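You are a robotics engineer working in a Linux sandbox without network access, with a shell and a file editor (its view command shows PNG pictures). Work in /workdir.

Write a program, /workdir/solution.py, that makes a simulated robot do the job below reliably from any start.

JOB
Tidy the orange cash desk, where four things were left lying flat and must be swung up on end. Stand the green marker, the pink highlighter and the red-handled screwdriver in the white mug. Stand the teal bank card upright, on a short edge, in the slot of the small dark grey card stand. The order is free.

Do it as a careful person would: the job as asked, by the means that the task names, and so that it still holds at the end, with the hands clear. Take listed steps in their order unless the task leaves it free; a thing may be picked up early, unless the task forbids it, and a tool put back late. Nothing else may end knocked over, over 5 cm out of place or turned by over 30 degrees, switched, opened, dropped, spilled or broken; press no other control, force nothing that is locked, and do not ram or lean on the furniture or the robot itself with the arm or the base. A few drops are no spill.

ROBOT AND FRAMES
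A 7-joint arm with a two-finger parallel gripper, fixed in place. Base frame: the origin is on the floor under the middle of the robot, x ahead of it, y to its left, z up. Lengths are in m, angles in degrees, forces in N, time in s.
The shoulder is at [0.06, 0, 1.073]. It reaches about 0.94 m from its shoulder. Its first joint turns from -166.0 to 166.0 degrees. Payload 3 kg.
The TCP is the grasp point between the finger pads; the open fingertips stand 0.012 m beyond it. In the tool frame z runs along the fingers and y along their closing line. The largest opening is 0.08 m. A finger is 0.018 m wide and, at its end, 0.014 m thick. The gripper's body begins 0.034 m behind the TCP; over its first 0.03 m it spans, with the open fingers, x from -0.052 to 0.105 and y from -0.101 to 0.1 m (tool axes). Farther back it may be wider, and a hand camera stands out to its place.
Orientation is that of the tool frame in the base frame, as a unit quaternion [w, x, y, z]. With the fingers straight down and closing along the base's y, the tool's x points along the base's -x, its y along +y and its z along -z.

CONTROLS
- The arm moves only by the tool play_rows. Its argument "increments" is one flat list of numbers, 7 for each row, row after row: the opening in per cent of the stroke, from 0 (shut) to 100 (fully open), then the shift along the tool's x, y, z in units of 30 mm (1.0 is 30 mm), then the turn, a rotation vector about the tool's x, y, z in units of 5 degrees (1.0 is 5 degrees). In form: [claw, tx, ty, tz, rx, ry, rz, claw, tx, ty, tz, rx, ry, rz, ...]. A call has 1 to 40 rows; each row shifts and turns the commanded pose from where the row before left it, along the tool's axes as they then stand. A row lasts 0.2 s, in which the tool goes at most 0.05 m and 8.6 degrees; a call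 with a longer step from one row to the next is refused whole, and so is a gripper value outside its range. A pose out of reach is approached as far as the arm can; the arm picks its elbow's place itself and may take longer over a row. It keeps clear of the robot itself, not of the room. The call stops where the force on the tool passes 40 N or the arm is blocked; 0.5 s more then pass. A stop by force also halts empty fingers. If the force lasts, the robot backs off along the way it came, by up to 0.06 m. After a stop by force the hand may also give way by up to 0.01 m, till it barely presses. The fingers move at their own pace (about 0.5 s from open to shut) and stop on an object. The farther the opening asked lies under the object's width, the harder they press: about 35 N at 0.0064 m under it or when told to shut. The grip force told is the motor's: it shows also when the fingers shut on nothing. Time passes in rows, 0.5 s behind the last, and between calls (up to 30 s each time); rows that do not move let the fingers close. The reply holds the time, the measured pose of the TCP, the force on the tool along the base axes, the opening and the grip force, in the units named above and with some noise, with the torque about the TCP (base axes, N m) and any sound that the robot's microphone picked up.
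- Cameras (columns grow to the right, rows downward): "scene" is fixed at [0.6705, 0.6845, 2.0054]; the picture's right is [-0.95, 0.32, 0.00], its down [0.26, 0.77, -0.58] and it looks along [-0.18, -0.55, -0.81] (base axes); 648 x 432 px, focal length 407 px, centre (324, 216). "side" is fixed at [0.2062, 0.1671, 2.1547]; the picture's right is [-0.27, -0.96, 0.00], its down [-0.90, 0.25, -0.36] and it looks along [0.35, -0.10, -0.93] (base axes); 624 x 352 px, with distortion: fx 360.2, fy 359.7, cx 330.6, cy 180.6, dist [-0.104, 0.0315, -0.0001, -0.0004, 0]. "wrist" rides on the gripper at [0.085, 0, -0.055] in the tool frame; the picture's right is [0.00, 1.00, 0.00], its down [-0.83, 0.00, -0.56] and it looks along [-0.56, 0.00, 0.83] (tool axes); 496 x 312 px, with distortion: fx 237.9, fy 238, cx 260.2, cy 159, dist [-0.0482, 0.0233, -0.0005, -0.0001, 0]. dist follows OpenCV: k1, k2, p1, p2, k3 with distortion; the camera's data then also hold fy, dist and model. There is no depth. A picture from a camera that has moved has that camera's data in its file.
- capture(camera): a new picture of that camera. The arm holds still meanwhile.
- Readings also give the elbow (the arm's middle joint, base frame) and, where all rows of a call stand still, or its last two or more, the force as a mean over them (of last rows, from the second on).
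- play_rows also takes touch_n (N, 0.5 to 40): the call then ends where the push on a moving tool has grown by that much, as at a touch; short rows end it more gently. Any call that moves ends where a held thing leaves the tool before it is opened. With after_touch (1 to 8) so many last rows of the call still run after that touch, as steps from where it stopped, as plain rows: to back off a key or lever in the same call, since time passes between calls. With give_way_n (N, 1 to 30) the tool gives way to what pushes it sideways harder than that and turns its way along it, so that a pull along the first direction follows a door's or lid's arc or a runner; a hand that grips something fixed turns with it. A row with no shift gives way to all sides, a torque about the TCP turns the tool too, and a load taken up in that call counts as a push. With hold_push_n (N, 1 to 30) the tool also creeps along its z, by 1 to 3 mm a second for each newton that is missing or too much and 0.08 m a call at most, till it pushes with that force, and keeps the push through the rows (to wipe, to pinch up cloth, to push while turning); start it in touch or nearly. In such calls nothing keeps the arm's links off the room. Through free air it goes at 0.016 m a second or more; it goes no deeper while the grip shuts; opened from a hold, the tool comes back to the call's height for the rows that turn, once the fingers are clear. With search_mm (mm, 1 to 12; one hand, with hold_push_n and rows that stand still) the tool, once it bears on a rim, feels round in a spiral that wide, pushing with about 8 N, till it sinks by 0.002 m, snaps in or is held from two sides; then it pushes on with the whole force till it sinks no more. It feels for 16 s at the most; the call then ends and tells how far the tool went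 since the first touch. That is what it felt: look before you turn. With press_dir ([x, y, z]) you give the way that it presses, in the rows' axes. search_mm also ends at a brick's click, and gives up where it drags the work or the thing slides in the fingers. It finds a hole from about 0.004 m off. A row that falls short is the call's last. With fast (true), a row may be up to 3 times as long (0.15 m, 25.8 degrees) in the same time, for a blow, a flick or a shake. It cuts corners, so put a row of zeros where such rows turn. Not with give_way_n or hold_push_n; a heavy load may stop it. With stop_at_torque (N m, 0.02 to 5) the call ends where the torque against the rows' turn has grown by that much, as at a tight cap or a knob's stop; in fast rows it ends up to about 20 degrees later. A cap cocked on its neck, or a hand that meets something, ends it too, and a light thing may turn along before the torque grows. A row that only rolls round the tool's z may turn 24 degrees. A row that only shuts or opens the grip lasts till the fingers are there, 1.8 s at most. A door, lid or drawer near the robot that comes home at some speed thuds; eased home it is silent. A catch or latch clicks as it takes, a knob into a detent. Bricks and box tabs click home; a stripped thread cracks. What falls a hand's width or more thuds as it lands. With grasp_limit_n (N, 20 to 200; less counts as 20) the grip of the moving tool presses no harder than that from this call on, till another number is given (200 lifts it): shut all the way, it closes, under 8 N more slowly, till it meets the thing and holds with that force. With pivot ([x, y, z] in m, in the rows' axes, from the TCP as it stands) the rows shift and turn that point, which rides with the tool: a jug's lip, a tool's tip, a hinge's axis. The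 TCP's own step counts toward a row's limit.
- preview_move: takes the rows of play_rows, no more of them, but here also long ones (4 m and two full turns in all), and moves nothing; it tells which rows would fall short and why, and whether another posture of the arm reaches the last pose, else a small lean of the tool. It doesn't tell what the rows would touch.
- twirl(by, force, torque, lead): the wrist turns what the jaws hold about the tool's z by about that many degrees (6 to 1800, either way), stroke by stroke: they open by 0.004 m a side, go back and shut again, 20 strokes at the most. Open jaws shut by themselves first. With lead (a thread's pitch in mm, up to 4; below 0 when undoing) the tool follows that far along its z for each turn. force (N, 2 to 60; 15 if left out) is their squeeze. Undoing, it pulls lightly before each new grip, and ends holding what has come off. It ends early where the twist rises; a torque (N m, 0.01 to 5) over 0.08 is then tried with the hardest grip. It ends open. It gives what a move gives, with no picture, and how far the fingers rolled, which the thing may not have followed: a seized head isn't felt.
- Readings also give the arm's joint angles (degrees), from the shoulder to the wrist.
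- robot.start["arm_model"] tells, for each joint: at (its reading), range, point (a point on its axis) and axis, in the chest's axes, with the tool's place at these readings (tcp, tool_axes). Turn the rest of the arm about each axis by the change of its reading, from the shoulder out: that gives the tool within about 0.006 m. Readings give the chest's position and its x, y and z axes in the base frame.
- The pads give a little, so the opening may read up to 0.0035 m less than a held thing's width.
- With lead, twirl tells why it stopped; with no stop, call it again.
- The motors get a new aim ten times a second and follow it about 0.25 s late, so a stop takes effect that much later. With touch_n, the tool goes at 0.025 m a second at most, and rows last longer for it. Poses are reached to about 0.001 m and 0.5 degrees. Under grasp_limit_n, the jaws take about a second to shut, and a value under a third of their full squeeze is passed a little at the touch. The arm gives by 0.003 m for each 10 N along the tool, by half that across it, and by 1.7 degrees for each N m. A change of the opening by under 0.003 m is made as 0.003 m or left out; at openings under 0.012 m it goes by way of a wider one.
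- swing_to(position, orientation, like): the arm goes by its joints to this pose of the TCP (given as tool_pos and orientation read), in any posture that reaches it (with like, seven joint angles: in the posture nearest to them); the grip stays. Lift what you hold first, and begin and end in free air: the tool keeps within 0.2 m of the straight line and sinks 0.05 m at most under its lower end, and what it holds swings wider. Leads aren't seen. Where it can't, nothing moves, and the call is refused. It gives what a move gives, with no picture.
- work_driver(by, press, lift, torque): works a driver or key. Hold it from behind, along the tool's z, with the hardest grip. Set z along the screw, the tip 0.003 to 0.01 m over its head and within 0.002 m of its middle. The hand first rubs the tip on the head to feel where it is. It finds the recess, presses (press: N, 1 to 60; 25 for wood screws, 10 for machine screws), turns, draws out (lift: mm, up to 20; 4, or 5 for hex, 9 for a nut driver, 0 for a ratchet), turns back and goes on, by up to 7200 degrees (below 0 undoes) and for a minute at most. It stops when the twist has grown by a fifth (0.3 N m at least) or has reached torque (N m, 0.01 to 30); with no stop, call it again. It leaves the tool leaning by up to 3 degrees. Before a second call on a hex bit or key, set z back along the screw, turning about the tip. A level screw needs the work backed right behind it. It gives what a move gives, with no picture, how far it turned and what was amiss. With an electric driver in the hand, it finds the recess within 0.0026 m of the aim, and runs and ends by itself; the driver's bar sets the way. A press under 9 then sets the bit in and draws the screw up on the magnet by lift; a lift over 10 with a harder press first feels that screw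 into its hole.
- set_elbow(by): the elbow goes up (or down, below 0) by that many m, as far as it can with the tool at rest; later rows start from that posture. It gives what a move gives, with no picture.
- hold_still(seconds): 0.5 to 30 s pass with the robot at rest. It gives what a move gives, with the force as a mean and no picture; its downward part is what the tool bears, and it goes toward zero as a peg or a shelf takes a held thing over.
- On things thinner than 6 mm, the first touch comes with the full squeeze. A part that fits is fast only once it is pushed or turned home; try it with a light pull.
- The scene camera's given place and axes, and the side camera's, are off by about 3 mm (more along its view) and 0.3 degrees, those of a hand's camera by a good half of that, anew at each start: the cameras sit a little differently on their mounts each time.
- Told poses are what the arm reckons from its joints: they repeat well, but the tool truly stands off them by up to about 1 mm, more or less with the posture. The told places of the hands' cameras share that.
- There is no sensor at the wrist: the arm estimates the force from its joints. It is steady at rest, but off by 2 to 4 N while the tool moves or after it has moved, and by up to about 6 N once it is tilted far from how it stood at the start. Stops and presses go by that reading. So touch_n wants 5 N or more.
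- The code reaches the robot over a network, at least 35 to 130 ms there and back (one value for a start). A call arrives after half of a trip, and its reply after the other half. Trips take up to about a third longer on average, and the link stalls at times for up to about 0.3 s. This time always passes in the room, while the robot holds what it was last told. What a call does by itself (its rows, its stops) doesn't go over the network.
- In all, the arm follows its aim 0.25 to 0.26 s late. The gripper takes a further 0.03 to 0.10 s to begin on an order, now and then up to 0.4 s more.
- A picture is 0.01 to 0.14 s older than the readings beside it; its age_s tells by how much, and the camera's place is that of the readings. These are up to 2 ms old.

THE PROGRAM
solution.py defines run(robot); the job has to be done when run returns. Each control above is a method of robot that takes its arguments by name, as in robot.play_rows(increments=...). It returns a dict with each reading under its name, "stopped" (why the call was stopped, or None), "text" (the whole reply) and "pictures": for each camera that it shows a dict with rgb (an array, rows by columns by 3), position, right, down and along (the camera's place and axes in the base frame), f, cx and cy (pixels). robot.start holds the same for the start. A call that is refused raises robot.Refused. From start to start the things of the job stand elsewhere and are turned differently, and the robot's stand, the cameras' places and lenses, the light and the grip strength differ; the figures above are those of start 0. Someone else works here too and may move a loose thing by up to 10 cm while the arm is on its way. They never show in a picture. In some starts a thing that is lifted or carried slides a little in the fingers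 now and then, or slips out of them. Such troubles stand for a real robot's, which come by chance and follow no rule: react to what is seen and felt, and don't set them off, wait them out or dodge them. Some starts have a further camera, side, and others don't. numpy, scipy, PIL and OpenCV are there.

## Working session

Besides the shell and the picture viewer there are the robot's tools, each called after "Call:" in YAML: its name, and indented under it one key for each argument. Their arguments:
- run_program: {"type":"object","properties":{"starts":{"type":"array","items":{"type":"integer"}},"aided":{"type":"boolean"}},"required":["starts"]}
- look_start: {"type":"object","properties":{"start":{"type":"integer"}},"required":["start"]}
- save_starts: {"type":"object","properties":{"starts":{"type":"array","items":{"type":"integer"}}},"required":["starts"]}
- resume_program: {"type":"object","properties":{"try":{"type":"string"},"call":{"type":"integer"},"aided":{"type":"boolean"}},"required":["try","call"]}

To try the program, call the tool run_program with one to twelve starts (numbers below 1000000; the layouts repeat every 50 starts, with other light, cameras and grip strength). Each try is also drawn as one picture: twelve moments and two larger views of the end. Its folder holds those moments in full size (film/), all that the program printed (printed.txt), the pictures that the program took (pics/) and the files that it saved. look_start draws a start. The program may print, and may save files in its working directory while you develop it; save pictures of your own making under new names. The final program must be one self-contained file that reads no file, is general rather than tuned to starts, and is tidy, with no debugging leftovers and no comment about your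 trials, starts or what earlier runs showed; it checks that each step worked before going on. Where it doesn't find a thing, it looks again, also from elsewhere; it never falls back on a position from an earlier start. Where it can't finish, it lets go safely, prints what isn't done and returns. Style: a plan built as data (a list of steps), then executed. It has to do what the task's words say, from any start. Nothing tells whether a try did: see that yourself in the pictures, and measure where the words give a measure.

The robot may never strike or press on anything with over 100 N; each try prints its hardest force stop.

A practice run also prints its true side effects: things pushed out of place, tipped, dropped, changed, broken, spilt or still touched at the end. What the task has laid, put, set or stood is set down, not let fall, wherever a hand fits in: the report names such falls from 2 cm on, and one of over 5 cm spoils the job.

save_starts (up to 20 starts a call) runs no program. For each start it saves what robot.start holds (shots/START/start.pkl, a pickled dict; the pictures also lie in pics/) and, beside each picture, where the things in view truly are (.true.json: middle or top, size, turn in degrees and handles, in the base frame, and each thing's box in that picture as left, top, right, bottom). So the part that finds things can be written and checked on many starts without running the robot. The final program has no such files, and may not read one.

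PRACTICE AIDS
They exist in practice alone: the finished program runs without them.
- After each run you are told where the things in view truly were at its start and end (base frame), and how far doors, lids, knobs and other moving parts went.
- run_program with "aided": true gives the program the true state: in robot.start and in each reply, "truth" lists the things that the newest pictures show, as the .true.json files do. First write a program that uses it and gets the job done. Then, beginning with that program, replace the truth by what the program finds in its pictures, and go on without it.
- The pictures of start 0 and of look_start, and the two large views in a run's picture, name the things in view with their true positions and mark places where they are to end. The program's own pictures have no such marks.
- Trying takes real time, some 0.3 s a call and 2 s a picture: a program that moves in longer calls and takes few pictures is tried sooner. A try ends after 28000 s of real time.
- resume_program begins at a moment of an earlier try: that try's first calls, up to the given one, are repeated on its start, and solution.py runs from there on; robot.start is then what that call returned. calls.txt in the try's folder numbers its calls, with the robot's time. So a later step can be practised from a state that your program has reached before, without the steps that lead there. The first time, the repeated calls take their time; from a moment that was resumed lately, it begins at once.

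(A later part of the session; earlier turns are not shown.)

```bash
                r=getattr(robot,n)(**kw); a=J['job'].arm if J else None
                if 'time_s' in r: J['t']=r['time_s']
                if n=='capture':
                    note(r.get('truth')); c=kw['camera']
                    LOG.append(dict(tag=J.get('tag'),cam=c,pic=r['pictures'][c],truth=r.get('truth'),q=a.q,tool=tuple(a.tool),width=a.width,load=a.load and a.load.name,hold=a.load and tuple(a.hold),mount=J['job'].eyes.mount_error.copy(),scene={k.name:tuple(v) for k,v in J['job'].scene.items()},standing=[k.name for k in J['job'].scene.standing]))
                    for t in r.get('truth') or []:
                        if a.load and NAMES.get(t['name']) is a.load:
                            e=(a.tool.local(np.array(t['centre']))-a.hold.p)*1000
                            if norm(e)>4.5: print('    [in hand off]',e.round(),a.width,'pic',len(LOG)-1)
                elif r.get('stopped') and 'as much as was asked' not in r['stopped']: print('    [stop]',n,r['stopped'][:90],r['tool_pos'],r['wrist_force'],r['time_s'])
                for l in r.get('text','').split('\n'):
                    if 'sound' in l or 'heard' in l: print('    [sound]',l[:100],r.get('time_s'))
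                return r
            return call
    def E(th,pose):
        k=STAND if th is SLOT else th
        if k not in T: return ''
        return 'err '+str(((pose.p-(np.array(T[k]['centre']) if th in STICKS or th is CARD else truth_pose(T[k]).p))*1000).round().astype(int))
    def spy(cls,name,after=None,before=None):
        f=getattr(cls,name) if isinstance(cls,type) else cls[name]
        def g(*a,**k):
            if before: before(*a)
            r=f(*a,**k)
            if after: after(r,*a)
            return r
        g.__name__=name
        setattr(cls,name,g) if isinstance(cls,type) else cls.__setitem__(name,g)
    def tag(name):
        def f(job,th=None,*a): J['tag']=name+' '+(th.colour if th else ''); print(f"{J.get('t',0):.0f}s cpu{time.process_time()-t0:.0f} p{len(LOG)}",J['tag'])
        return f
    spy(Job,'__init__',lambda r,job,*a:J.update(job=job))
    for n in ('survey','locate','pick_up','set_down','stand_in_mug','check_mug','slide_over_edge','scoop_up','square_up','stand_in_slot','check_slot','check_all'):
        if hasattr(Job,n): spy(Job,n,before=tag(n))
    G=globals()
    spy(Eyes,'survey',lambda r,e:print('   ',(e.mount_error*1000).round(1),*[f'{k.name[:9]} {E(k,v)}' for k,v in e.scene.items()]))
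    spy(Eyes,'find',lambda r,e,th:print('    found',th.name,e.scene[DESK].local(e.scene[th].p),E(th,e.scene[th])))
    spy(G,'search_in_mug',lambda r,s,*a:print('    in mug',s.colour,round(r.score,2),E(s,r.pose),'lean',np.degrees(np.arccos(abs(r.pose.R[2,2]))).round(),T.get(s,{}).get('foot_top_z')))
    spy(G,'search_slot',lambda r,*a:print('    slot',round(r.score,2),E(SLOT,r.pose)))
    spy(G,'best_of',lambda r,th,*a:th is CARD_EDGE and print('    edge',round(r.score,2),E(CARD,r.pose)))
    spy(G,'plan_scoop',lambda r,arm,sc,*a:print('    scoop',sc[DESK].local(r[0].p)[1].round(3),np.degrees([bearing(sc[DESK].R.T@r[0].R[:,2]),r[1]]).round(),r[2]))
    spy(Job,'grasp',lambda r,j,s,g,q:print('    grasp tilt',np.degrees(np.arcsin(g.R[2,0])).round(),'width',j.arm.width))
    spy(Arm,'feel',lambda r,a,*p:r and print('    touch',((a.tool.p-p[-1].p)*1000).round(1)))
    try: _real_run(Rb())
    except Exception: traceback.print_exc(file=out)
    finally:
        print('END',J.get('t'),[(k.colour,t['foot_top_z'],t['tilt']) for k,t in T.items()]); pickle.dump(LOG,open('log.pkl','wb')); sys.stdout=keep
E
python3 - <<'E'
s=open('/workdir/src/d_arm.py').read()
s=s.replace('''    def take(self''','''    def settle(self, pose, point):
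        """Brings a point of the tool exactly to its place in the pose, and gives the shift of the aim that took."""
        shift = np.zeros(3)
        for _ in range(4):
            self.move(pose.moved(shift + 0.003 * UP), pose.moved(shift), pace=0.003)
            miss = flat(pose.place(point) - self.tool.place(point))[0]
            if norm(miss) < 0.0005:
                break
            shift += 0.8 * miss
        return shift + 0.2 * miss

    def drag(self, press, stop):
        """Bears lightly on the desk from one pose to the other, and lifts off again."""
        self.follow([(self.aim, self.opening)] * 4, hold_push_n=5)
        self.aim = press
        self.follow([(stop, self.opening)], 0.003, hold_push_n=5)
        self.aim = self.tool
        self.follow([(self.tool.moved(0.012 * UP), self.opening)], 0.004)
        self.aim = self.tool
        self.haven = self.tool.moved(0.05 * UP)
        self.follow([(self.haven, self.opening)], 0.01)

    def take(self''').replace("def feel(self, *poses, pace=0.002)","def feel(self, *poses, pace=0.003)")
open('/workdir/src/d_arm.py','w').write(s)
E
cat > build.sh <<'E'
#!/bin/sh
cd /workdir
cat src/[a-h]_*.py > core.py
if [ "$1" = final ]; then cp core.py solution.py; else cat core.py devtruth.py devwrap.py > solution.py; fi
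python3 -m pyflakes core.py 2>/dev/null; python3 -c "import core"; wc -l core.py
E
chmod +x build.sh; ./build.sh; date
```

```text
1526 core.py
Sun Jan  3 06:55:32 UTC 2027
```

Call:
run_program:
  starts: [0,6]
  aided: true

```text
start 0: the program ran to its end; ended at 327 s after 199 calls; force stops 0; side effects: none; picture: runs/012_start0/film.png
truly, at the start (base frame, m): marker pen middle [0.459, 0.206, 1.119], turned 174.0 degrees; mug middle [0.831, 0.394, 1.157], turned 65.0 degrees; highlighter middle [0.73, 0.042, 1.118], turned 160.0 degrees; cross screwdriver middle [0.609, 0.095, 1.117], turned -90.0 degrees; bank card middle [0.437, 0.335, 1.11], turned -90.0 degrees; payment card stand first well top [0.5, -0.155, 1.122], turned -90.0 degrees
truly, at the end (base frame, m): marker pen middle [0.829, 0.356, 1.185], turned 110.0 degrees; mug middle [0.831, 0.394, 1.157], turned 65.0 degrees; highlighter middle [0.827, 0.397, 1.178], turned 86.0 degrees; cross screwdriver middle [0.801, 0.372, 1.185], turned 95.0 degrees; bank card middle [0.502, -0.156, 1.165], turned 90.0 degrees; payment card stand first well top [0.5, -0.156, 1.122], turned -90.0 degrees
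truly, parts that move: card terminal seven key slides from 0 (shut) to 3 (open) mm: -0 at the start, -0 to -0 on the way, -0 at the end; card terminal clear key slides from 0 (shut) to 3 (open) mm: -0 at the start, -0 to -0 on the way, -0 at the end; card terminal four key slides from 0 (shut) to 3 (open) mm: -0 at the start, -0 to -0 on the way, -0 at the end; card terminal one key slides from 0 (shut) to 3 (open) mm: -0 at the start, -0 to -0 on the way, -0 at the end; card terminal eight key slides from 0 (shut) to 3 (open) mm: -0 at the start, -0 to -0 on the way, -0 at the end; card terminal zero key slides from 0 (shut) to 3 (open) mm: -0 at the start, -0 to -0 on the way, -0 at the end; card terminal five key slides from 0 (shut) to 3 (open) mm: -0 at the start, -0 to -0 on the way, -0 at the end; card terminal two key slides from 0 (shut) to 3 (open) mm: -0 at the start, -0 to -0 on the way, -0 at the end

start 6: the program ran to its end; ended at 319 s after 227 calls; force stops 0; side effects: none; picture: runs/012_start6/film.png
truly, at the start (base frame, m): marker pen middle [0.504, 0.28, 1.119], turned -2.0 degrees; mug middle [0.744, 0.285, 1.157], turned 83.0 degrees; highlighter middle [0.721, 0.429, 1.118], turned 117.0 degrees; cross screwdriver middle [0.659, 0.195, 1.117], turned -90.0 degrees; bank card middle [0.487, 0.435, 1.11], turned -90.0 degrees; payment card stand first well top [0.55, -0.055, 1.122], turned -90.0 degrees; card terminal enter key middle [0.497, 0.069, 1.153], slid to -0.0 (shut 0.0, open 0.003); payment card stand middle [0.55, -0.055, 1.131], turned -90.0 degrees; card terminal nine key middle [0.523, 0.069, 1.153], slid to -0.0 (shut 0.0, open 0.003); card terminal zero key middle [0.497, 0.095, 1.153], slid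 to -0.0 (shut 0.0, open 0.003); card terminal six key middle [0.549, 0.069, 1.153], slid to -0.0 (shut 0.0, open 0.003); card terminal eight key middle [0.523, 0.095, 1.153], slid to -0.0 (shut 0.0, open 0.003); card terminal clear key middle [0.497, 0.121, 1.153], slid to -0.0 (shut 0.0, open 0.003); card terminal five key middle [0.549, 0.095, 1.153], slid to -0.0 (shut 0.0, open 0.003); card terminal three key middle [0.575, 0.069, 1.153], slid to -0.0 (shut 0.0, open 0.003); card terminal seven key middle [0.523, 0.121, 1.153], slid to -0.0 (shut 0.0, open 0.003)
truly, at the end (base frame, m): marker pen middle [0.759, 0.254, 1.184], turned -34.0 degrees; mug middle [0.744, 0.285, 1.157], turned 83.0 degrees; highlighter middle [0.721, 0.429, 1.118], turned 117.0 degrees; cross screwdriver middle [0.746, 0.292, 1.187], turned 57.0 degrees; bank card middle [0.548, -0.056, 1.165], turned 90.0 degrees; payment card stand first well top [0.55, -0.056, 1.122], turned -90.0 degrees; card terminal one key middle [0.575, 0.121, 1.153], slid to -0.0 (shut 0.0, open 0.003); card terminal four key middle [0.549, 0.121, 1.153], slid to -0.0 (shut 0.0, open 0.003); card terminal two key middle [0.575, 0.095, 1.153], slid to -0.0 (shut 0.0, open 0.003); card terminal seven key middle [0.523, 0.121, 1.153], slid to -0.0 (shut 0.0, open 0.003); card terminal five key middle [0.549, 0.095, 1.153], slid to -0.0 (shut 0.0, open 0.003); card terminal middle [0.58, 0.095, 1.141], turned -90.0 degrees; card terminal clear key middle [0.497, 0.121, 1.153], slid to -0.0 (shut 0.0, open 0.003); card terminal three key middle [0.575, 0.069, 1.153], slid to -0.0 (shut 0.0, open 0.003); card terminal eight key middle [0.523, 0.095, 1.153], slid to -0.0 (shut 0.0, open 0.003); card terminal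 six key middle [0.549, 0.069, 1.153], slid to -0.0 (shut 0.0, open 0.003)
truly, parts that move: card terminal enter key slides from 0 (shut) to 3 (open) mm: -0 at the start, -0 to -0 on the way, -0 at the end; card terminal nine key slides from 0 (shut) to 3 (open) mm: -0 at the start, -0 to -0 on the way, -0 at the end; card terminal zero key slides from 0 (shut) to 3 (open) mm: -0 at the start, -0 to -0 on the way, -0 at the end; card terminal six key slides from 0 (shut) to 3 (open) mm: -0 at the start, -0 to -0 on the way, -0 at the end; card terminal eight key slides from 0 (shut) to 3 (open) mm: -0 at the start, -0 to -0 on the way, -0 at the end; card terminal clear key slides from 0 (shut) to 3 (open) mm: -0 at the start, -0 to -0 on the way, -0 at the end; card terminal five key slides from 0 (shut) to 3 (open) mm: -0 at the start, -0 to -0 on the way, -0 at the end; card terminal three key slides from 0 (shut) to 3 (open) mm: -0 at the start, -0 to -0 on the way, -0 at the end
```

```bash
cd /workdir; tail -n 110 runs/012*/out.txt | cut -c1-240
```

```text
==> runs/012_start0/out.txt <==
0s cpu0 p0 survey 
    [0. 0. 0.] orange de  card term  white mug err [0 1 0] card stan err [ 3 -1  0] sign  teal bank err [2 1 0] pink high err [1 1 0] green mar err [3 0 0] red-handl err [2 1 0]
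29s cpu36 p9 locate pink
    found white mug [0.443 0.163 0.   ] err [1 1 0]
    found pink highlighter [ 0.349 -0.173  0.008] err [0 1 0]
60s cpu38 p14 pick_up pink
pink highlighter, pick_up: the pink highlighter is no longer where it was
76s cpu40 p15 locate pink
    found white mug [0.442 0.162 0.   ] err [ 0 -1  0]
    found pink highlighter [ 0.401 -0.184  0.008] err [-2 -2 -1]
90s cpu43 p21 pick_up pink
    grasp tilt 20.0 width 0.016
101s cpu45 p22 stand_in_mug pink
    touch [-0.5 -1.9  6.3]
125s cpu48 p26 check_mug pink
    found white mug [0.442 0.161 0.   ] err [ 0 -1  0]
    in mug pink 0.57 err [ 2  0 -2] lean 12.0 [1.116, 1.24]
134s cpu50 p28 locate green
    found green marker [ 0.078 -0.012  0.009] err [ 0 -3  0]
137s cpu51 p31 pick_up green
    grasp tilt 30.0 width 0.016
155s cpu54 p32 stand_in_mug green
    touch [-0.2 -1.3  4.9]
178s cpu56 p36 check_mug green
    found white mug [0.443 0.161 0.   ] err [ 1 -2  0]
    in mug pink 0.64 err [ 1  1 -1] lean 10.0 [1.116, 1.24]
    in mug green 0.52 err [ 1 -1 -2] lean 8.0 [1.116, 1.254]
186s cpu59 p38 locate red
    found red-handled screwdriver [ 0.225 -0.122  0.007] err [-3 -1  0]
192s cpu60 p41 pick_up red
    grasp tilt -1.0 width 0.0126
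206s cpu61 p42 stand_in_mug red
red-handled screwdriver, stand_in_mug: the hand did not get where it should (it fell short)
232s cpu63 p46 check_mug red
    found white mug [0.441 0.16  0.   ] err [-1 -2  0]
    in mug pink 0.51 err [ 1 -1 -2] lean 13.0 [1.116, 1.24]
    in mug green 0.45 err [12  5 -3] lean 14.0 [1.116, 1.254]
    in mug red 0.47 err [-2  3  0] lean 16.0 [1.115, 1.256]
239s cpu67 p48 locate teal
    found card stand [ 0.118 -0.371  0.   ] err [-1 -1  0]
245s cpu68 p51 slide_over_edge teal
    found teal bank card [0.056 0.118 0.   ] err [ 1 -1  0]
    scoop 0.093 [-0. 30.] 1.0
    found teal bank card [0.014 0.095 0.   ] err [ 0 -1  0]
270s cpu73 p55 scoop_up teal
    scoop 0.095 [-0. 30.] 1.0
286s cpu74 p59 square_up teal
    touch [-0.4  0.9 14.5]
    [in hand off] [  0.   0. -18.] 0.001 pic 59
    edge 0.69 err [-1  1  0]
304s cpu75 p60 stand_in_slot teal
    slot 0.91 err [-1 -1  0]
    touch [-0.1 -0.2  3. ]
316s cpu75 p61 check_slot teal
320s cpu75 p62 check_all cool
    found white mug [0.441 0.162 0.   ] err [-1 -1  0]
    in mug pink 0.6 err [ 2 -2 -2] lean 14.0 [1.116, 1.24]
    in mug green 0.27 err [10  5 -3] lean 14.0 [1.116, 1.254]
    in mug red 0.5 err [ 4 -9 -1] lean 20.0 [1.115, 1.256]
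All four things stand where they should.
END 327.2 [('green', [1.116, 1.254], 93), ('cool', [1.11, 1.205], 0), ('pink', [1.116, 1.24], 78), ('red', [1.115, 1.256], 17), ('teal', [1.122, 1.207], 4), ('dark', [1.11, 1.152], 0)]

==> runs/012_start6/out.txt <==
0s cpu0 p0 survey 
    [0. 0. 0.] orange de  card term  white mug err [-2  1  0] card stan err [1 0 0] sign  teal bank err [-1  1  0] pink high err [-1  0  0] green mar err [-3  2  0] red-handl err [-2  1  0]
26s cpu29 p8 locate pink
    found white mug [ 0.313 -0.047  0.   ] err [0 0 0]
    found pink highlighter [0.292 0.116 0.008] err [-1  1  0]
53s cpu31 p13 pick_up pink
pink highlighter, pick_up: found no way to grasp the pink highlighter
53s cpu31 p13 locate pink
    found white mug [ 0.313 -0.047  0.   ] err [-1  0  0]
    found pink highlighter [0.292 0.117 0.008] err [-1  2  0]
60s cpu33 p18 pick_up pink
pink highlighter, pick_up: found no way to grasp the pink highlighter
60s cpu34 p18 locate pink
    found white mug [ 0.313 -0.047  0.   ] err [0 0 0]
    found pink highlighter [0.291 0.115 0.008] err [-2  0  0]
70s cpu36 p23 pick_up pink
pink highlighter, pick_up: found no way to grasp the pink highlighter
70s cpu37 p23 locate pink
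    found white mug [ 0.315 -0.048  0.   ] err [ 1 -2  0]
    found pink highlighter [0.291 0.117 0.008] err [-1  2  0]
78s cpu39 p28 pick_up pink
pink highlighter, pick_up: found no way to grasp the pink highlighter
78s cpu39 p28 locate pink
    found white mug [ 0.313 -0.047  0.   ] err [0 0 0]
    found pink highlighter [0.292 0.117 0.008] err [-1  2  0]
86s cpu42 p33 pick_up pink
pink highlighter, pick_up: found no way to grasp the pink highlighter
86s cpu42 p33 locate pink
    found white mug [ 0.313 -0.047  0.   ] err [0 0 0]
    found pink highlighter [0.291 0.115 0.008] err [-1  0  0]
96s cpu44 p38 pick_up pink
pink highlighter, pick_up: found no way to grasp the pink highlighter
96s cpu45 p38 locate green
    found white mug [ 0.314 -0.047  0.   ] err [0 0 0]
    found green marker [ 0.074 -0.034  0.009] err [-1  0  0]
104s cpu47 p43 pick_up green
    grasp tilt 30.0 width 0.0189
118s cpu50 p44 stand_in_mug green
    touch [ 0.1 -0.3  3.2]
139s cpu53 p48 check_mug green
    found white mug [ 0.314 -0.049  0.   ] err [ 1 -2  0]
    in mug green 0.49 err [-1  1 -1] lean 11.0 [1.116, 1.253]
147s cpu55 p50 locate red
    found red-handled screwdriver [ 0.229 -0.119  0.007] err [-2  0  0]
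151s cpu56 p53 pick_up red
    grasp tilt -1.0 width 0.0125
164s cpu58 p54 stand_in_mug red
    touch [ 2.5 -0.1  4. ]
190s cpu61 p58 check_mug red
    found white mug [ 0.314 -0.047  0.   ] err [1 0 0]
    in mug green 0.45 err [ 3  2 -1] lean 11.0 [1.116, 1.253]
    in mug red 0.57 err [0 1 1] lean 1.0 [1.115, 1.26]
198s cpu64 p60 locate teal
    found card stand [ 0.123 -0.37   0.   ] err [ 2 -1  0]
205s cpu65 p63 slide_over_edge teal
    found teal bank card [0.061 0.121 0.   ] err [2 0 0]
    scoop 0.096 [ 0. 30.] 1.0
    found teal bank card [0.013 0.096 0.   ] err [0 0 0]
229s cpu70 p67 scoop_up teal
    scoop 0.096 [ 0. 24.] 1.0
248s cpu71 p71 square_up teal
    touch [-0.3  1.2 15. ]
    [in hand off] [ -2.   0. -18.] 0.0011 pic 71
    edge 0.45 err [ 1 -1  0]
266s cpu72 p72 stand_in_slot teal
    slot 0.8 err [ 1 -2  0]
    touch [ 0.6 -0.2  3.3]
279s cpu72 p73 check_slot teal
282s cpu72 p74 check_all cool
    found white mug [ 0.31  -0.048  0.   ] err [ 0 -1  0]
    in mug green 0.46 err [ 1  1 -2] lean 12.0 [1.116, 1.253]
    in mug red 0.53 err [2 0 1] lean 3.0 [1.115, 1.26]
289s cpu75 p76 locate pink
    found pink highlighter [0.288 0.115 0.008] err [-1  0  0]
294s cpu77 p79 pick_up pink
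pink highlighter, pick_up: found no way to grasp the pink highlighter
294s cpu77 p79 locate pink
    found pink highlighter [0.288 0.116 0.008] err [-1  1  0]
298s cpu79 p82 pick_up pink
pink highlighter, pick_up: found no way to grasp the pink highlighter
298s cpu79 p82 locate pink
    found pink highlighter [0.289 0.116 0.008] err [0 1 0]
302s cpu81 p85 pick_up pink
pink highlighter, pick_up: found no way to grasp the pink highlighter
302s cpu81 p85 locate pink
    found pink highlighter [0.288 0.116 0.008] err [-1  1  0]
306s cpu83 p88 pick_up pink
pink highlighter, pick_up: found no way to grasp the pink highlighter
306s cpu83 p88 locate pink
    found pink highlighter [0.288 0.116 0.008] err [-1  1  0]
309s cpu85 p91 pick_up pink
pink highlighter, pick_up: found no way to grasp the pink highlighter
309s cpu85 p91 locate pink
    found pink highlighter [0.289 0.116 0.008] err [0 1 0]
312s cpu87 p94 pick_up pink
pink highlighter, pick_up: found no way to grasp the pink highlighter
312s cpu87 p94 check_all cool
    found white mug [ 0.31  -0.048  0.   ] err [ 0 -1  0]
    in mug green 0.45 err [ 0  3 -2] lean 15.0 [1.116, 1.253]
    in mug red 0.51 err [1 0 1] lean 2.0 [1.115, 1.26]
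Not done: pink highlighter
END 318.5 [('green', [1.116, 1.253], 78), ('cool', [1.11, 1.205], 0), ('pink', [1.11, 1.127], 0), ('red', [1.115, 1.26], 10), ('teal', [1.122, 1.207], 4), ('dark', [1.11, 1.152], 0)]
```

```bash
cd /workdir && ls && cat build.sh && wc -l src/*.py && cat src/a_geometry.py src/b_kinematics.py src/c_things.py
```

```text
base.py
build.sh
camlib.py
core.py
deskf.py
devtruth.py
devwrap.py
e1.py
e2.py
e3.py
e4.py
e5.py
e6.py
exp1.py
exp2.py
kin.py
lib.py
mont.py
pics
runs
shots
solution.py
src
start0
summ.py
t_bias.py
t_card.py
t_col.py
t_fing.py
t_plan.py
t_plan2.py
t_vis.py
t_vis2.py
v
#!/bin/sh
cd /workdir
cat src/[a-h]_*.py > core.py
if [ "$1" = final ]; then cp core.py solution.py; else cat core.py devtruth.py devwrap.py > solution.py; fi
python3 -m pyflakes core.py 2>/dev/null; python3 -c "import core"; wc -l core.py
  134 src/a_geometry.py
  107 src/b_kinematics.py
  261 src/c_things.py
  187 src/d_arm.py
  328 src/e_vision.py
  108 src/f_sticks.py
  128 src/g_card.py
  273 src/h_job.py
 1526 total
"""Stands two pens and a screwdriver in the mug, and the bank card in the slot of its stand."""
from collections import Counter
from typing import Callable, NamedTuple

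import cv2
import numpy as np
from scipy.spatial.transform import Rotation

X, Y, UP = np.eye(3)
RANDOM = np.random.default_rng(0)


class Setback(Exception):
    """A step did not work out; it may be tried again after a fresh look."""


# ---------------------------------------------------------------- geometry

def norm(v):
    return np.linalg.norm(v, axis=-1)


def unit(v):
    v = np.asarray(v, float)
    return v / np.maximum(norm(v), 1e-12)[..., None]


def flat(v):
    return np.asarray(v, float) * [1, 1, 0]


def heading(angle):
    angle = np.asarray(angle, float)
    return np.stack([np.cos(angle), np.sin(angle), 0 * angle], -1)


def bearing(v):
    return np.arctan2(v[..., 1], v[..., 0])


def wrap(angle, period=2 * np.pi):
    return (angle + period / 2) % period - period / 2


def turn(axis, angle):
    """Rotation matrices about one unit axis, by an angle or an array of angles in radians."""
    cross = np.cross(np.eye(3), axis)
    angle = np.asarray(angle, float)[..., None, None]
    return np.eye(3) + np.sin(angle) * cross + (1 - np.cos(angle)) * (cross @ cross)


def axes_from(z, x):
    """Right-handed axes, as columns, with this z and with x as near to the given one as can be."""
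    z = unit(z)
    y = unit(np.cross(z, x))
    return np.stack([np.cross(y, z), y, np.broadcast_to(z, y.shape)], -1)


def grid(*values):
    return np.stack(np.meshgrid(*values, indexing="ij"), -1).reshape(-1, len(values)).astype(float)


class Pose(NamedTuple):
    """A place and axes, or a batch of them."""
    p: np.ndarray
    R: np.ndarray

    def moved(self, shift):
        return Pose(self.p + shift, self.R)

    def place(self, points):
        return self.p[..., None, :] + np.atleast_2d(points) @ np.swapaxes(self.R, -1, -2)

    def local(self, points):
        return (points - self.p) @ self.R

    def then(self, inner):
        """The pose that is `inner` as seen from this one."""
        return Pose(self.p + (self.R @ inner.p[..., None])[..., 0], self.R @ inner.R)

    def inverse(self):
        back = np.swapaxes(self.R, -1, -2)
        return Pose(-(back @ self.p[..., None])[..., 0], back)

    def ahead(self, distance):
        return self.moved(distance * self.R[..., 2])

    def pick(self, index):
        return Pose(self.p[index], self.R[index])

    def angle_to(self, other):
        return Rotation.from_matrix(self.R.T @ other.R).magnitude()

    def towards(self, other, share):
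        spin = Rotation.from_matrix(self.R.T @ other.R).as_rotvec()
        return Pose(self.p + share * (other.p - self.p), self.R @ Rotation.from_rotvec(share * spin).as_matrix())


class Block(NamedTuple):
    """A box with rounded edges; with no width and height it is a rod."""
    pose: Pose
    half: tuple
    radius: float = 0.0

    def distance(self, points):
        beyond = np.abs(self.pose.local(points)) - self.half
        return norm(np.maximum(beyond, 0)) + np.minimum(beyond.max(-1), 0) - self.radius


class Drum(NamedTuple):
    """An upright cylinder that reaches down from the middle of its top."""
    top: np.ndarray
    radius: float

    def distance(self, points):
        aside = norm(points[..., :2] - self.top[:2]) - self.radius
        above = points[..., 2] - self.top[2]
        return np.hypot(np.maximum(aside, 0), np.maximum(above, 0)) + np.minimum(np.maximum(aside, above), 0)


def rod(a, b, radius):
    a, b = np.asarray(a, float), np.asarray(b, float)
    across = np.eye(3)[np.argmin(np.abs(b - a))]
    return Block(Pose((a + b) / 2, axes_from(b - a, across)), (0, 0, norm(b - a) / 2), radius)


def gap(solids, points, radii=0.0):
    """The least distance from each set of balls to any of the solids."""
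    least = np.ones(points.shape[:-2])
    for solid in solids:
        least = np.minimum(least, (solid.distance(points) - radii).min(-1))
    return least


# ---------------------------------------------------------------- the robot's shape and reach

STROKE = 0.08
FINGERTIP = 0.012
FINGER_HALF_WIDTH = 0.009
FINGER_THICKNESS = 0.014
CAMERA_AT = np.array([0.085, 0.0, -0.055])
CAMERA_TILT = np.radians(34.1)
MAST = [rod((-0.155, 0.168, 0.7), (-0.135, 0.172, 1.55), 0.03), rod((-0.11, 0.12, 1.58), (-0.11, 0.23, 1.58), 0.07)]


def hand_points(opening):
    """Points on the outline of the fingers, the gripper's body and its camera, in the tool frame."""
    side = opening / 2
    outer = ((0.012, 0.0), (0.012, 0.007), (0.012, 0.014), (0.003, 0.0), (-0.007, 0.0), (0.0, 0.015),
             (-0.011, 0.019), (-0.022, 0.024), (-0.022, 0.008), (-0.032, 0.027))
    fingers = [(x, sign * (side + y), z) for z, y in outer for x in (-0.009, 0.009) for sign in (-1, 1)]
    return np.vstack([
        fingers,
        grid((-0.013, 0.013), np.linspace(-0.09, 0.09, 13), [-0.035]),
        grid((-0.021, 0.021), np.linspace(-0.1, 0.1, 13), [-0.041]),
        grid((-0.032, 0.032), np.linspace(-0.102, 0.102, 7), (-0.075, -0.125)),
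        grid([-0.052], (-0.016, 0, 0.016), (-0.044, -0.078)),
        grid([-0.037], (-0.016, 0, 0.016), [-0.044]),
        CAMERA_AT + grid((-0.015, 0.015), (-0.018, 0, 0.018), (-0.02, 0.013)) @ turn(Y, -CAMERA_TILT).T,
    ])


class Kinematics:
    """Forward and inverse kinematics for batches of postures, in radians."""

    def __init__(self, start):
        model, chest = start["arm_model"], np.array(start["chest position"])
        self.zero = np.radians(model["at"])
        self.low, self.high = np.radians(model["range"]).T + np.radians([[3], [-3]])
        self.points = np.vstack([model["point"], model["tcp"]]) + chest
        self.axes = unit(model["axis"])
        self.tool = Rotation.from_matrix(np.array(model["tool_axes"]).T).as_matrix()
        self.shoulder = self.points[0]
        # The elbow stays bent the usual way, and the hand camera stays off the forearm.
        self.low[3] = np.radians(30)
        self.high[5] = np.radians(140)

    def forward(self, q):
        """The tool's pose, and a point and an axis for each joint."""
        q = np.atleast_2d(q)
        p, R = np.tile(self.shoulder, (len(q), 1)), np.tile(np.eye(3), (len(q), 1, 1))
        points, axes = [], []
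        for i, axis in enumerate(self.axes):
            points.append(p)
            axes.append(R @ axis)
            R = R @ turn(axis, q[:, i] - self.zero[i])
            p = p + R @ (self.points[i + 1] - self.points[i])
        return Pose(p, R @ self.tool), np.stack(points, 1), np.stack(axes, 1)

    def inverse(self, goal, q, rounds=30):
        """Postures near q that give the goal poses, and which of them do."""
        q = np.array(np.atleast_2d(q))
        places, turns = np.broadcast_to(goal.p, (len(q), 3)), np.broadcast_to(goal.R, (len(q), 3, 3))
        reached, busy = np.zeros(len(q), bool), np.arange(len(q))
        for _ in range(rounds):
            if not len(busy):
                break
            tool, points, axes = self.forward(q[busy])
            spin = Rotation.from_matrix(turns[busy] @ tool.R.transpose(0, 2, 1)).as_rotvec()
            error = np.hstack([places[busy] - tool.p, 0.3 * spin])
            slopes = np.concatenate([np.cross(axes, tool.p[:, None] - points), 0.3 * axes], 2)
            normal = slopes.transpose(0, 2, 1) @ slopes + 1e-4 * np.eye(6)
            step = (slopes @ np.linalg.solve(normal, error[..., None]))[..., 0]
            step *= 0.5 / np.maximum(np.abs(step).max(1, keepdims=True), 0.5)
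            q[busy] = np.clip(q[busy] + step, self.low, self.high)
            reached[busy] = norm(error) < 4e-4
            busy = busy[~reached[busy]]
        return q, reached

    def seeds(self, places):
        """Rough elbow-up postures, one for each place, with the wrist turned at random."""
        usual = np.radians([0, 10, 0, 90, 0, 50, -45])
        spread = np.radians([35, 20, 35, 25, 100, 40, 150])
        q = usual + spread * RANDOM.uniform(-1, 1, (len(places), 7))
        q[:, 0] += bearing(places - self.shoulder)
        return np.clip(q, self.low, self.high)

    def strain(self, q):
        """A cost that grows near the joints' limits and with the elbow swung far aside."""
        slack = np.minimum(q - self.low, self.high - q)
        return (np.maximum(0, 1 - slack / 0.35) ** 2).sum(-1) + 0.2 * q[..., 2] ** 2 + 0.05 * q[..., 4] ** 2

    @staticmethod
    def link_balls(points, axes):
        """Balls that cover the links, from the upper arm to the flange; the last seven are the wrist."""
        layout = ((2, 2, -0.17, 0.07), (2, 2, -0.08, 0.07), (3, 3, -0.055, 0.065), (3, 3, 0.055, 0.065),
                  (4, 4, -0.31, 0.07), (4, 4, -0.23, 0.07), (4, 4, -0.15, 0.07), (4, 4, -0.08, 0.06),
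                  (5, 5, 0.0, 0.055), (5, 5, -0.075, 0.055), (5, 5, 0.075, 0.055),
                  (6, 6, -0.135, 0.05), (6, 6, -0.1, 0.05), (6, 6, -0.06, 0.048), (6, 6, -0.02, 0.048))
        centres = np.stack([points[:, at] + shift * axes[:, axis] for at, axis, shift, _ in layout], 1)
        return centres, np.array([ball[3] for ball in layout])

    def link_gap(self, q, solids):
        """How far the links keep from the solids, and the wrist and hand from the robot's own stand."""
        tool, points, axes = self.forward(q)
        centres, radii = self.link_balls(points, axes)
        own = MAST + [rod(self.shoulder - 0.35 * UP, self.shoulder, 0.125)]
        return np.minimum.reduce([gap(solids + MAST, centres, radii), gap(own, centres[:, -7:], radii[-7:]),
                                  gap(own, tool.place(hand_points(STROKE)[::3]))])


# ---------------------------------------------------------------- the things: their sizes, shapes and looks

DESK_TOP = 1.11
DESK_DEPTH, DESK_WIDTH, DESK_SLAB = 0.6, 0.944, 0.06
SHOWCASE_TOP = 1.05
MUG_RADIUS, MUG_BORE, MUG_HANDLE, MUG_HEIGHT = 0.039, 0.035, 0.077, 0.095
MUG_RIM, MUG_FLOOR = DESK_TOP + MUG_HEIGHT, DESK_TOP + 0.0065
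CARD_LENGTH, CARD_WIDTH = 0.086, 0.054
SLOT_LENGTH, SLOT_WIDTH, STAND_HEIGHT, STAND_BASE = 0.056, 0.0033, 0.042, 0.012
SLOT_TOP, SLOT_FLOOR = DESK_TOP + STAND_HEIGHT, DESK_TOP + STAND_BASE


class Marks(NamedTuple):
    """Points where a colour should end, going outward by the given offsets; without offsets, where it should be."""
    colour: str
    weight: float
    points: np.ndarray
    outward: np.ndarray = None


def staggered(offsets):
    """Long offsets draw a fit in from afar, short ones make it exact."""
    return offsets * np.resize([0.1, 1.0, 0.25, 0.05, 0.55], offsets.shape[-2])[:, None]


def rectangle(half_x, half_y, count=10):
    along = np.linspace(-0.85, 0.85, count)
    points = np.vstack([grid((-1, 1), along, [0]), grid((-1, 1), along, [0])[:, [1, 0, 2]]])
    return points * (half_x, half_y, 0), np.trunc(points)


def circle(radius):
    outward = heading(np.linspace(0, 2 * np.pi, 45, endpoint=False))
    return radius * outward, outward


def silhouette(poses, eye, outline, low, high, reach):
    """Points and offsets on the edge of an upright body: at its foot on the near side, at its top on the far side."""
    points, outward = poses.place(outline[0]), outline[1] @ np.swapaxes(poses.R, -1, -2)
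    near = ((eye - points) * outward).sum(-1, keepdims=True) > 0
    return points + np.where(near, low, high) * UP, staggered(reach * outward)


def box(pose, x, y, z):
    """The block that spans these ranges along the pose's axes."""
    spans = np.array([x, y, z])
    return Block(Pose(pose.place(spans.mean(1))[0], pose.R), np.ptp(spans, axis=1) / 2)


class Thing:
    """Its pose is at the middle of its foot unless told otherwise. It counts as seen from the score `sure` on."""
    name, colour, sure, turns = "", "", 0.35, 8
    anchor, height, rest_axes = np.zeros(3), 0.0, np.eye(3)

    def resting(self, places, yaws):
        return Pose(flat(places) + (DESK_TOP + self.height) * UP, turn(UP, yaws) @ self.rest_axes)


class Stick(Thing):
    """A pen or screwdriver. Its pose is at its middle, with z along it; `heads` are the ends that may point up."""
    rest_axes, sure, sure_in_mug = axes_from(X, Y), 0.3, 0.25

    def __init__(self, name, colour, heads, bands):
        self.name, self.colour, self.heads, self.bands = name, colour, heads, np.array(bands)
        self.length, self.radius = np.ptp(self.bands[:, :2]), self.bands[:, 2].max()
        self.anchor, self.height = self.bands[self.bands[:, 2].argmax(), :2].mean() * UP, self.radius

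    def solids(self, pose):
        return [Block(pose, (0, 0, self.length / 2 - self.radius / 2), self.radius)]

    def balls(self):
        return np.outer(np.linspace(-1, 1, 9) * (self.length / 2 - self.radius / 2), UP), self.radius

    def marks(self, poses, eye):
        axis = poses.R[:, None, :, 2]

        def sides(bands):
            spots = np.vstack([grid((-radius, radius), np.arange(a + 0.002, b, 0.004)) for a, b, radius, _ in bands])
            centres = poses.place(spots[:, 1:] * UP)
            outward = spots[:, :1] * unit(np.cross(axis, centres - eye))
            return centres + outward, staggered(outward)

        def ends(spots):
            spots = np.repeat(spots, 5, 0)
            centres = poses.place(spots[:, :1] * UP)
            sight = unit(centres - eye)
            slant = (axis * sight).sum(-1, keepdims=True)
            outward = spots[:, 1:] * unit(axis - slant * sight)
            return centres + np.abs(slant) * outward, staggered(0.7 * outward)

        coloured, first, last = self.bands[self.bands[:, 3] > 0], self.bands[0], self.bands[-1]
        return [Marks(self.colour, 0.5, *sides(coloured)),
                Marks(self.colour, 0.2, *ends(np.vstack([coloured[:, [0, 2]] * (1, -1), coloured[:, [1, 2]]]))),
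                Marks("cool", 0.25, *sides(self.bands)),
                Marks("cool", 0.05, *ends([(first[0], -first[2]), (last[1], last[2])]))]


class Card(Thing):
    """Its pose is at its middle, with z along its length and y across its faces."""
    name, colour, sure = "teal bank card", "teal", 0.3
    height, rest_axes = 0.0005, axes_from(X, Y)
    anchor = np.array([0.015, 0, 0.01])

    def solids(self, pose):
        return [Block(pose, (CARD_WIDTH / 2, 0, CARD_LENGTH / 2))]

    def balls(self):
        return grid((-0.5, 0, 0.5), [0], (-0.5, 0, 0.5)) * (CARD_WIDTH, 0, CARD_LENGTH), 0.0

    def marks(self, poses, eye):
        outline = [part[:, [0, 2, 1]] for part in rectangle(CARD_WIDTH / 2, CARD_LENGTH / 2, 20)]
        edge = silhouette(poses, eye, outline, 0, 0, 0.008)
        return [Marks("teal", 0.8, *edge), Marks("cool", 0.2, *edge)]


class Mug(Thing):
    """Its x points to its handle."""
    name, colour, sure, turns = "white mug", "cool", 0.4, 2
    anchor = 0.07 * UP

    def solids(self, pose):
        return [Drum(flat(pose.p) + MUG_RIM * UP, MUG_RADIUS), box(pose, (0, MUG_HANDLE), (-0.008, 0.008), (0, 0.088))]

    def marks(self, poses, eye):
        bow = np.linspace(-1.2, 1.2, 9)
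        handle = poses.place(np.stack([0.045 + 0.027 * np.cos(bow), 0 * bow, 0.053 + 0.028 * np.sin(bow)], 1))
        return [Marks("cool", 0.5, *silhouette(poses, eye, circle(MUG_RADIUS), 0.002, MUG_HEIGHT, 0.012)),
                Marks("pale", 0.15, poses.place(circle(MUG_BORE + 0.002)[0]) + MUG_HEIGHT * UP),
                Marks("shade", 0.3, *silhouette(poses, eye, circle(MUG_BORE), MUG_HEIGHT, MUG_HEIGHT, 0.003)),
                Marks("cool", 0.05, handle + 0.008 * poses.R[:, None, :, 0], 0 * handle + 0.008 * poses.R[:, None, :, 0])]


class Stand(Thing):
    """Its x runs along its slot."""
    name, colour, sure = "card stand", "dark", 0.5
    anchor = 0.01 * UP

    def solids(self, pose):
        return [box(pose, (-0.04, 0.04), (-0.025, 0.025), (0, STAND_BASE)),
                box(pose, (-0.0315, 0.0315), (-0.0055, 0.0055), (0, STAND_HEIGHT))]

    def marks(self, poses, eye):
        return [Marks("dark", 1.0, *silhouette(poses, eye, rectangle(0.04, 0.025), 0, STAND_BASE, 0.012))]


class Slot(Thing):
    """The stand, known by the mouth of its slot alone."""
    name, sure = "slot of the card stand", 0.4

    def marks(self, poses, eye):
        points, outward = rectangle(SLOT_LENGTH / 2, SLOT_WIDTH / 2, 20)
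        points[:40, 1] /= 2
        return [Marks("black", 1.0, *silhouette(poses, eye, (points, outward), STAND_HEIGHT, STAND_HEIGHT, 0.0016))]


class Terminal(Thing):
    """Its x runs from its keys to its card reader."""
    name, colour = "card terminal", "dark"
    anchor = np.array([0.08, 0, 0.03])

    def solids(self, pose):
        return [box(pose, (-0.11, 0.11), (-0.05, 0.05), (0, 0.04)),
                box(pose, (-0.094, 0.006), (-0.037, 0.037), (0, 0.047)),
                box(pose, (0.067, 0.085), (-0.035, 0.035), (0, 0.062))]

    def marks(self, poses, eye):
        return [Marks("dark", 0.85, *silhouette(poses, eye, rectangle(0.11, 0.05, 15), 0.002, 0.038, 0.015)),
                Marks("pale", 0.15, poses.place(grid((0.028, 0.042), np.linspace(-0.03, 0.03, 5), [0.04])))]


class Sign(Thing):
    """Its x runs along its board."""
    name, colour = "sign", "cool"
    anchor = 0.01 * UP

    def solids(self, pose):
        return [box(pose, (-0.07, 0.07), (-0.03, 0.03), (0, 0.01)), box(pose, (-0.07, 0.07), (-0.005, 0.005), (0, 0.086))]

    def marks(self, poses, eye):
        return [Marks("dark", 0.8, *silhouette(poses, eye, rectangle(0.07, 0.03), 0, 0.006, 0.012)),
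                Marks("pale", 0.2, poses.place(grid(np.linspace(-0.05, 0.05, 6), [0], (0.02, 0.075))))]


class Desk(Thing):
    """Its pose is at the middle of the top's edge that faces the robot, with x into the desk."""
    name = "orange desk"

    def solids(self, pose):
        half, lower = DESK_WIDTH / 2, SHOWCASE_TOP - DESK_TOP
        showcases = [box(pose, (-1.2, -0.02), (0.148, 0.62), (-1, lower)), box(pose, (0, 0.7), (-1.6, -half), (-1, lower))]
        return [box(pose, (0, DESK_DEPTH), (-half, half), (-1, 0))] + showcases

    def spots(self, spacing):
        return grid(np.arange(spacing / 2, DESK_DEPTH, spacing), np.arange(spacing / 2, DESK_WIDTH, spacing) - DESK_WIDTH / 2, [0])

    def marks(self, poses, eye):
        middles = poses.moved(DESK_DEPTH / 2 * poses.R[..., 0])
        return [Marks("orange", 0.6, *silhouette(middles, eye, rectangle(DESK_DEPTH / 2, DESK_WIDTH / 2, 40), -DESK_SLAB, 0, 0.04)),
                Marks("orange", 0.4, poses.place(self.spots(0.07)))]


class DeskEdge(Thing):
    """A stretch of the desk's near edge, about its pose."""
    name = "edge of the desk"

    def marks(self, poses, eye):
        points = grid([0], np.linspace(-0.16, 0.16, 80), [0])
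        return [Marks("orange", 1.0, *silhouette(poses, eye, (points, 0 * points - X), -DESK_SLAB, 0, 0.006))]


class Pads(Thing):
    """The seams between the dark pads and the white fingers of the open gripper. Its pose is the tool's."""
    name, sure = "finger pads", 0.5

    def marks(self, poses, eye):
        seam = np.vstack([np.linspace((0.0087, 0.0086, 0.0085), (0.0087, 0.0086, -0.003), 10),
                          np.linspace((0.007, 0.0072, -0.0052), (-0.007, 0.0076, -0.0048), 10)]) + STROKE / 2 * Y
        seams = np.vstack([seam, seam * (1, -1, 1)])
        return [Marks("black", 1.0, poses.place(seams), staggered(0.002 * np.sign(seams[:, 1:2]) * poses.R[:, None, :, 1]))]


class CardEdge(Thing):
    """The held card as the hand camera sees it: edge on, as a dark line that ends at its lower corner."""
    name, sure = "edge of the card", 0.08

    def marks(self, poses, eye):
        def line(start, stop):
            points = poses.place(grid([CARD_WIDTH / 2], [0], CARD_LENGTH / 2 + np.linspace(start, stop, 40)))
            aside = np.resize([0.001, -0.001], (40, 1)) * poses.R[:, None, :, 1]
            return points + 1.38 * aside, aside

        return [Marks("unlit", 0.5, *line(-0.03, 0)), Marks("unlit", 0.5, *line(-0.004, 0)), Marks("unlit", -0.5, *line(0, 0.004))]


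# A band runs along a stick: from, to, its radius, and whether it has the stick's colour.
MARKER = Stick("green marker", "green", (1, -1),
               ((-0.0675, -0.06, 0.008, 1), (-0.06, 0.021, 0.0083, 0), (0.021, 0.0675, 0.009, 1)))
HIGHLIGHTER = Stick("pink highlighter", "pink", (1, -1), ((-0.061, -0.055, 0.008, 0), (-0.055, 0.061, 0.0083, 1)))
SCREWDRIVER = Stick("red-handled screwdriver", "red", (-1,),
                    ((-0.0715, -0.064, 0.007, 0), (-0.064, 0.016, 0.0073, 1), (0.016, 0.0715, 0.0025, 0)))
STICKS = (HIGHLIGHTER, MARKER, SCREWDRIVER)
CARD, MUG, STAND, SLOT, TERMINAL, SIGN = Card(), Mug(), Stand(), Slot(), Terminal(), Sign()
DESK, DESK_EDGE, PADS, CARD_EDGE = Desk(), DeskEdge(), Pads(), CardEdge()


class Scene(dict):
    """Where each thing was seen last, and which things stand where they should. What the hand holds is not in it."""

    def __init__(self):
        super().__init__()
        self.standing = set()

    def solids(self, but=()):
        return [solid for thing, pose in self.items() if thing not in but for solid in thing.solids(pose)]

    def inland(self, points):
        """How far the points are from the nearest edge of the desk; below zero they are beyond it."""
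        x, y, _ = np.moveaxis(self[DESK].local(points), -1, 0)
        return np.minimum(np.minimum(x, DESK_DEPTH - x), DESK_WIDTH / 2 - np.abs(y))
```

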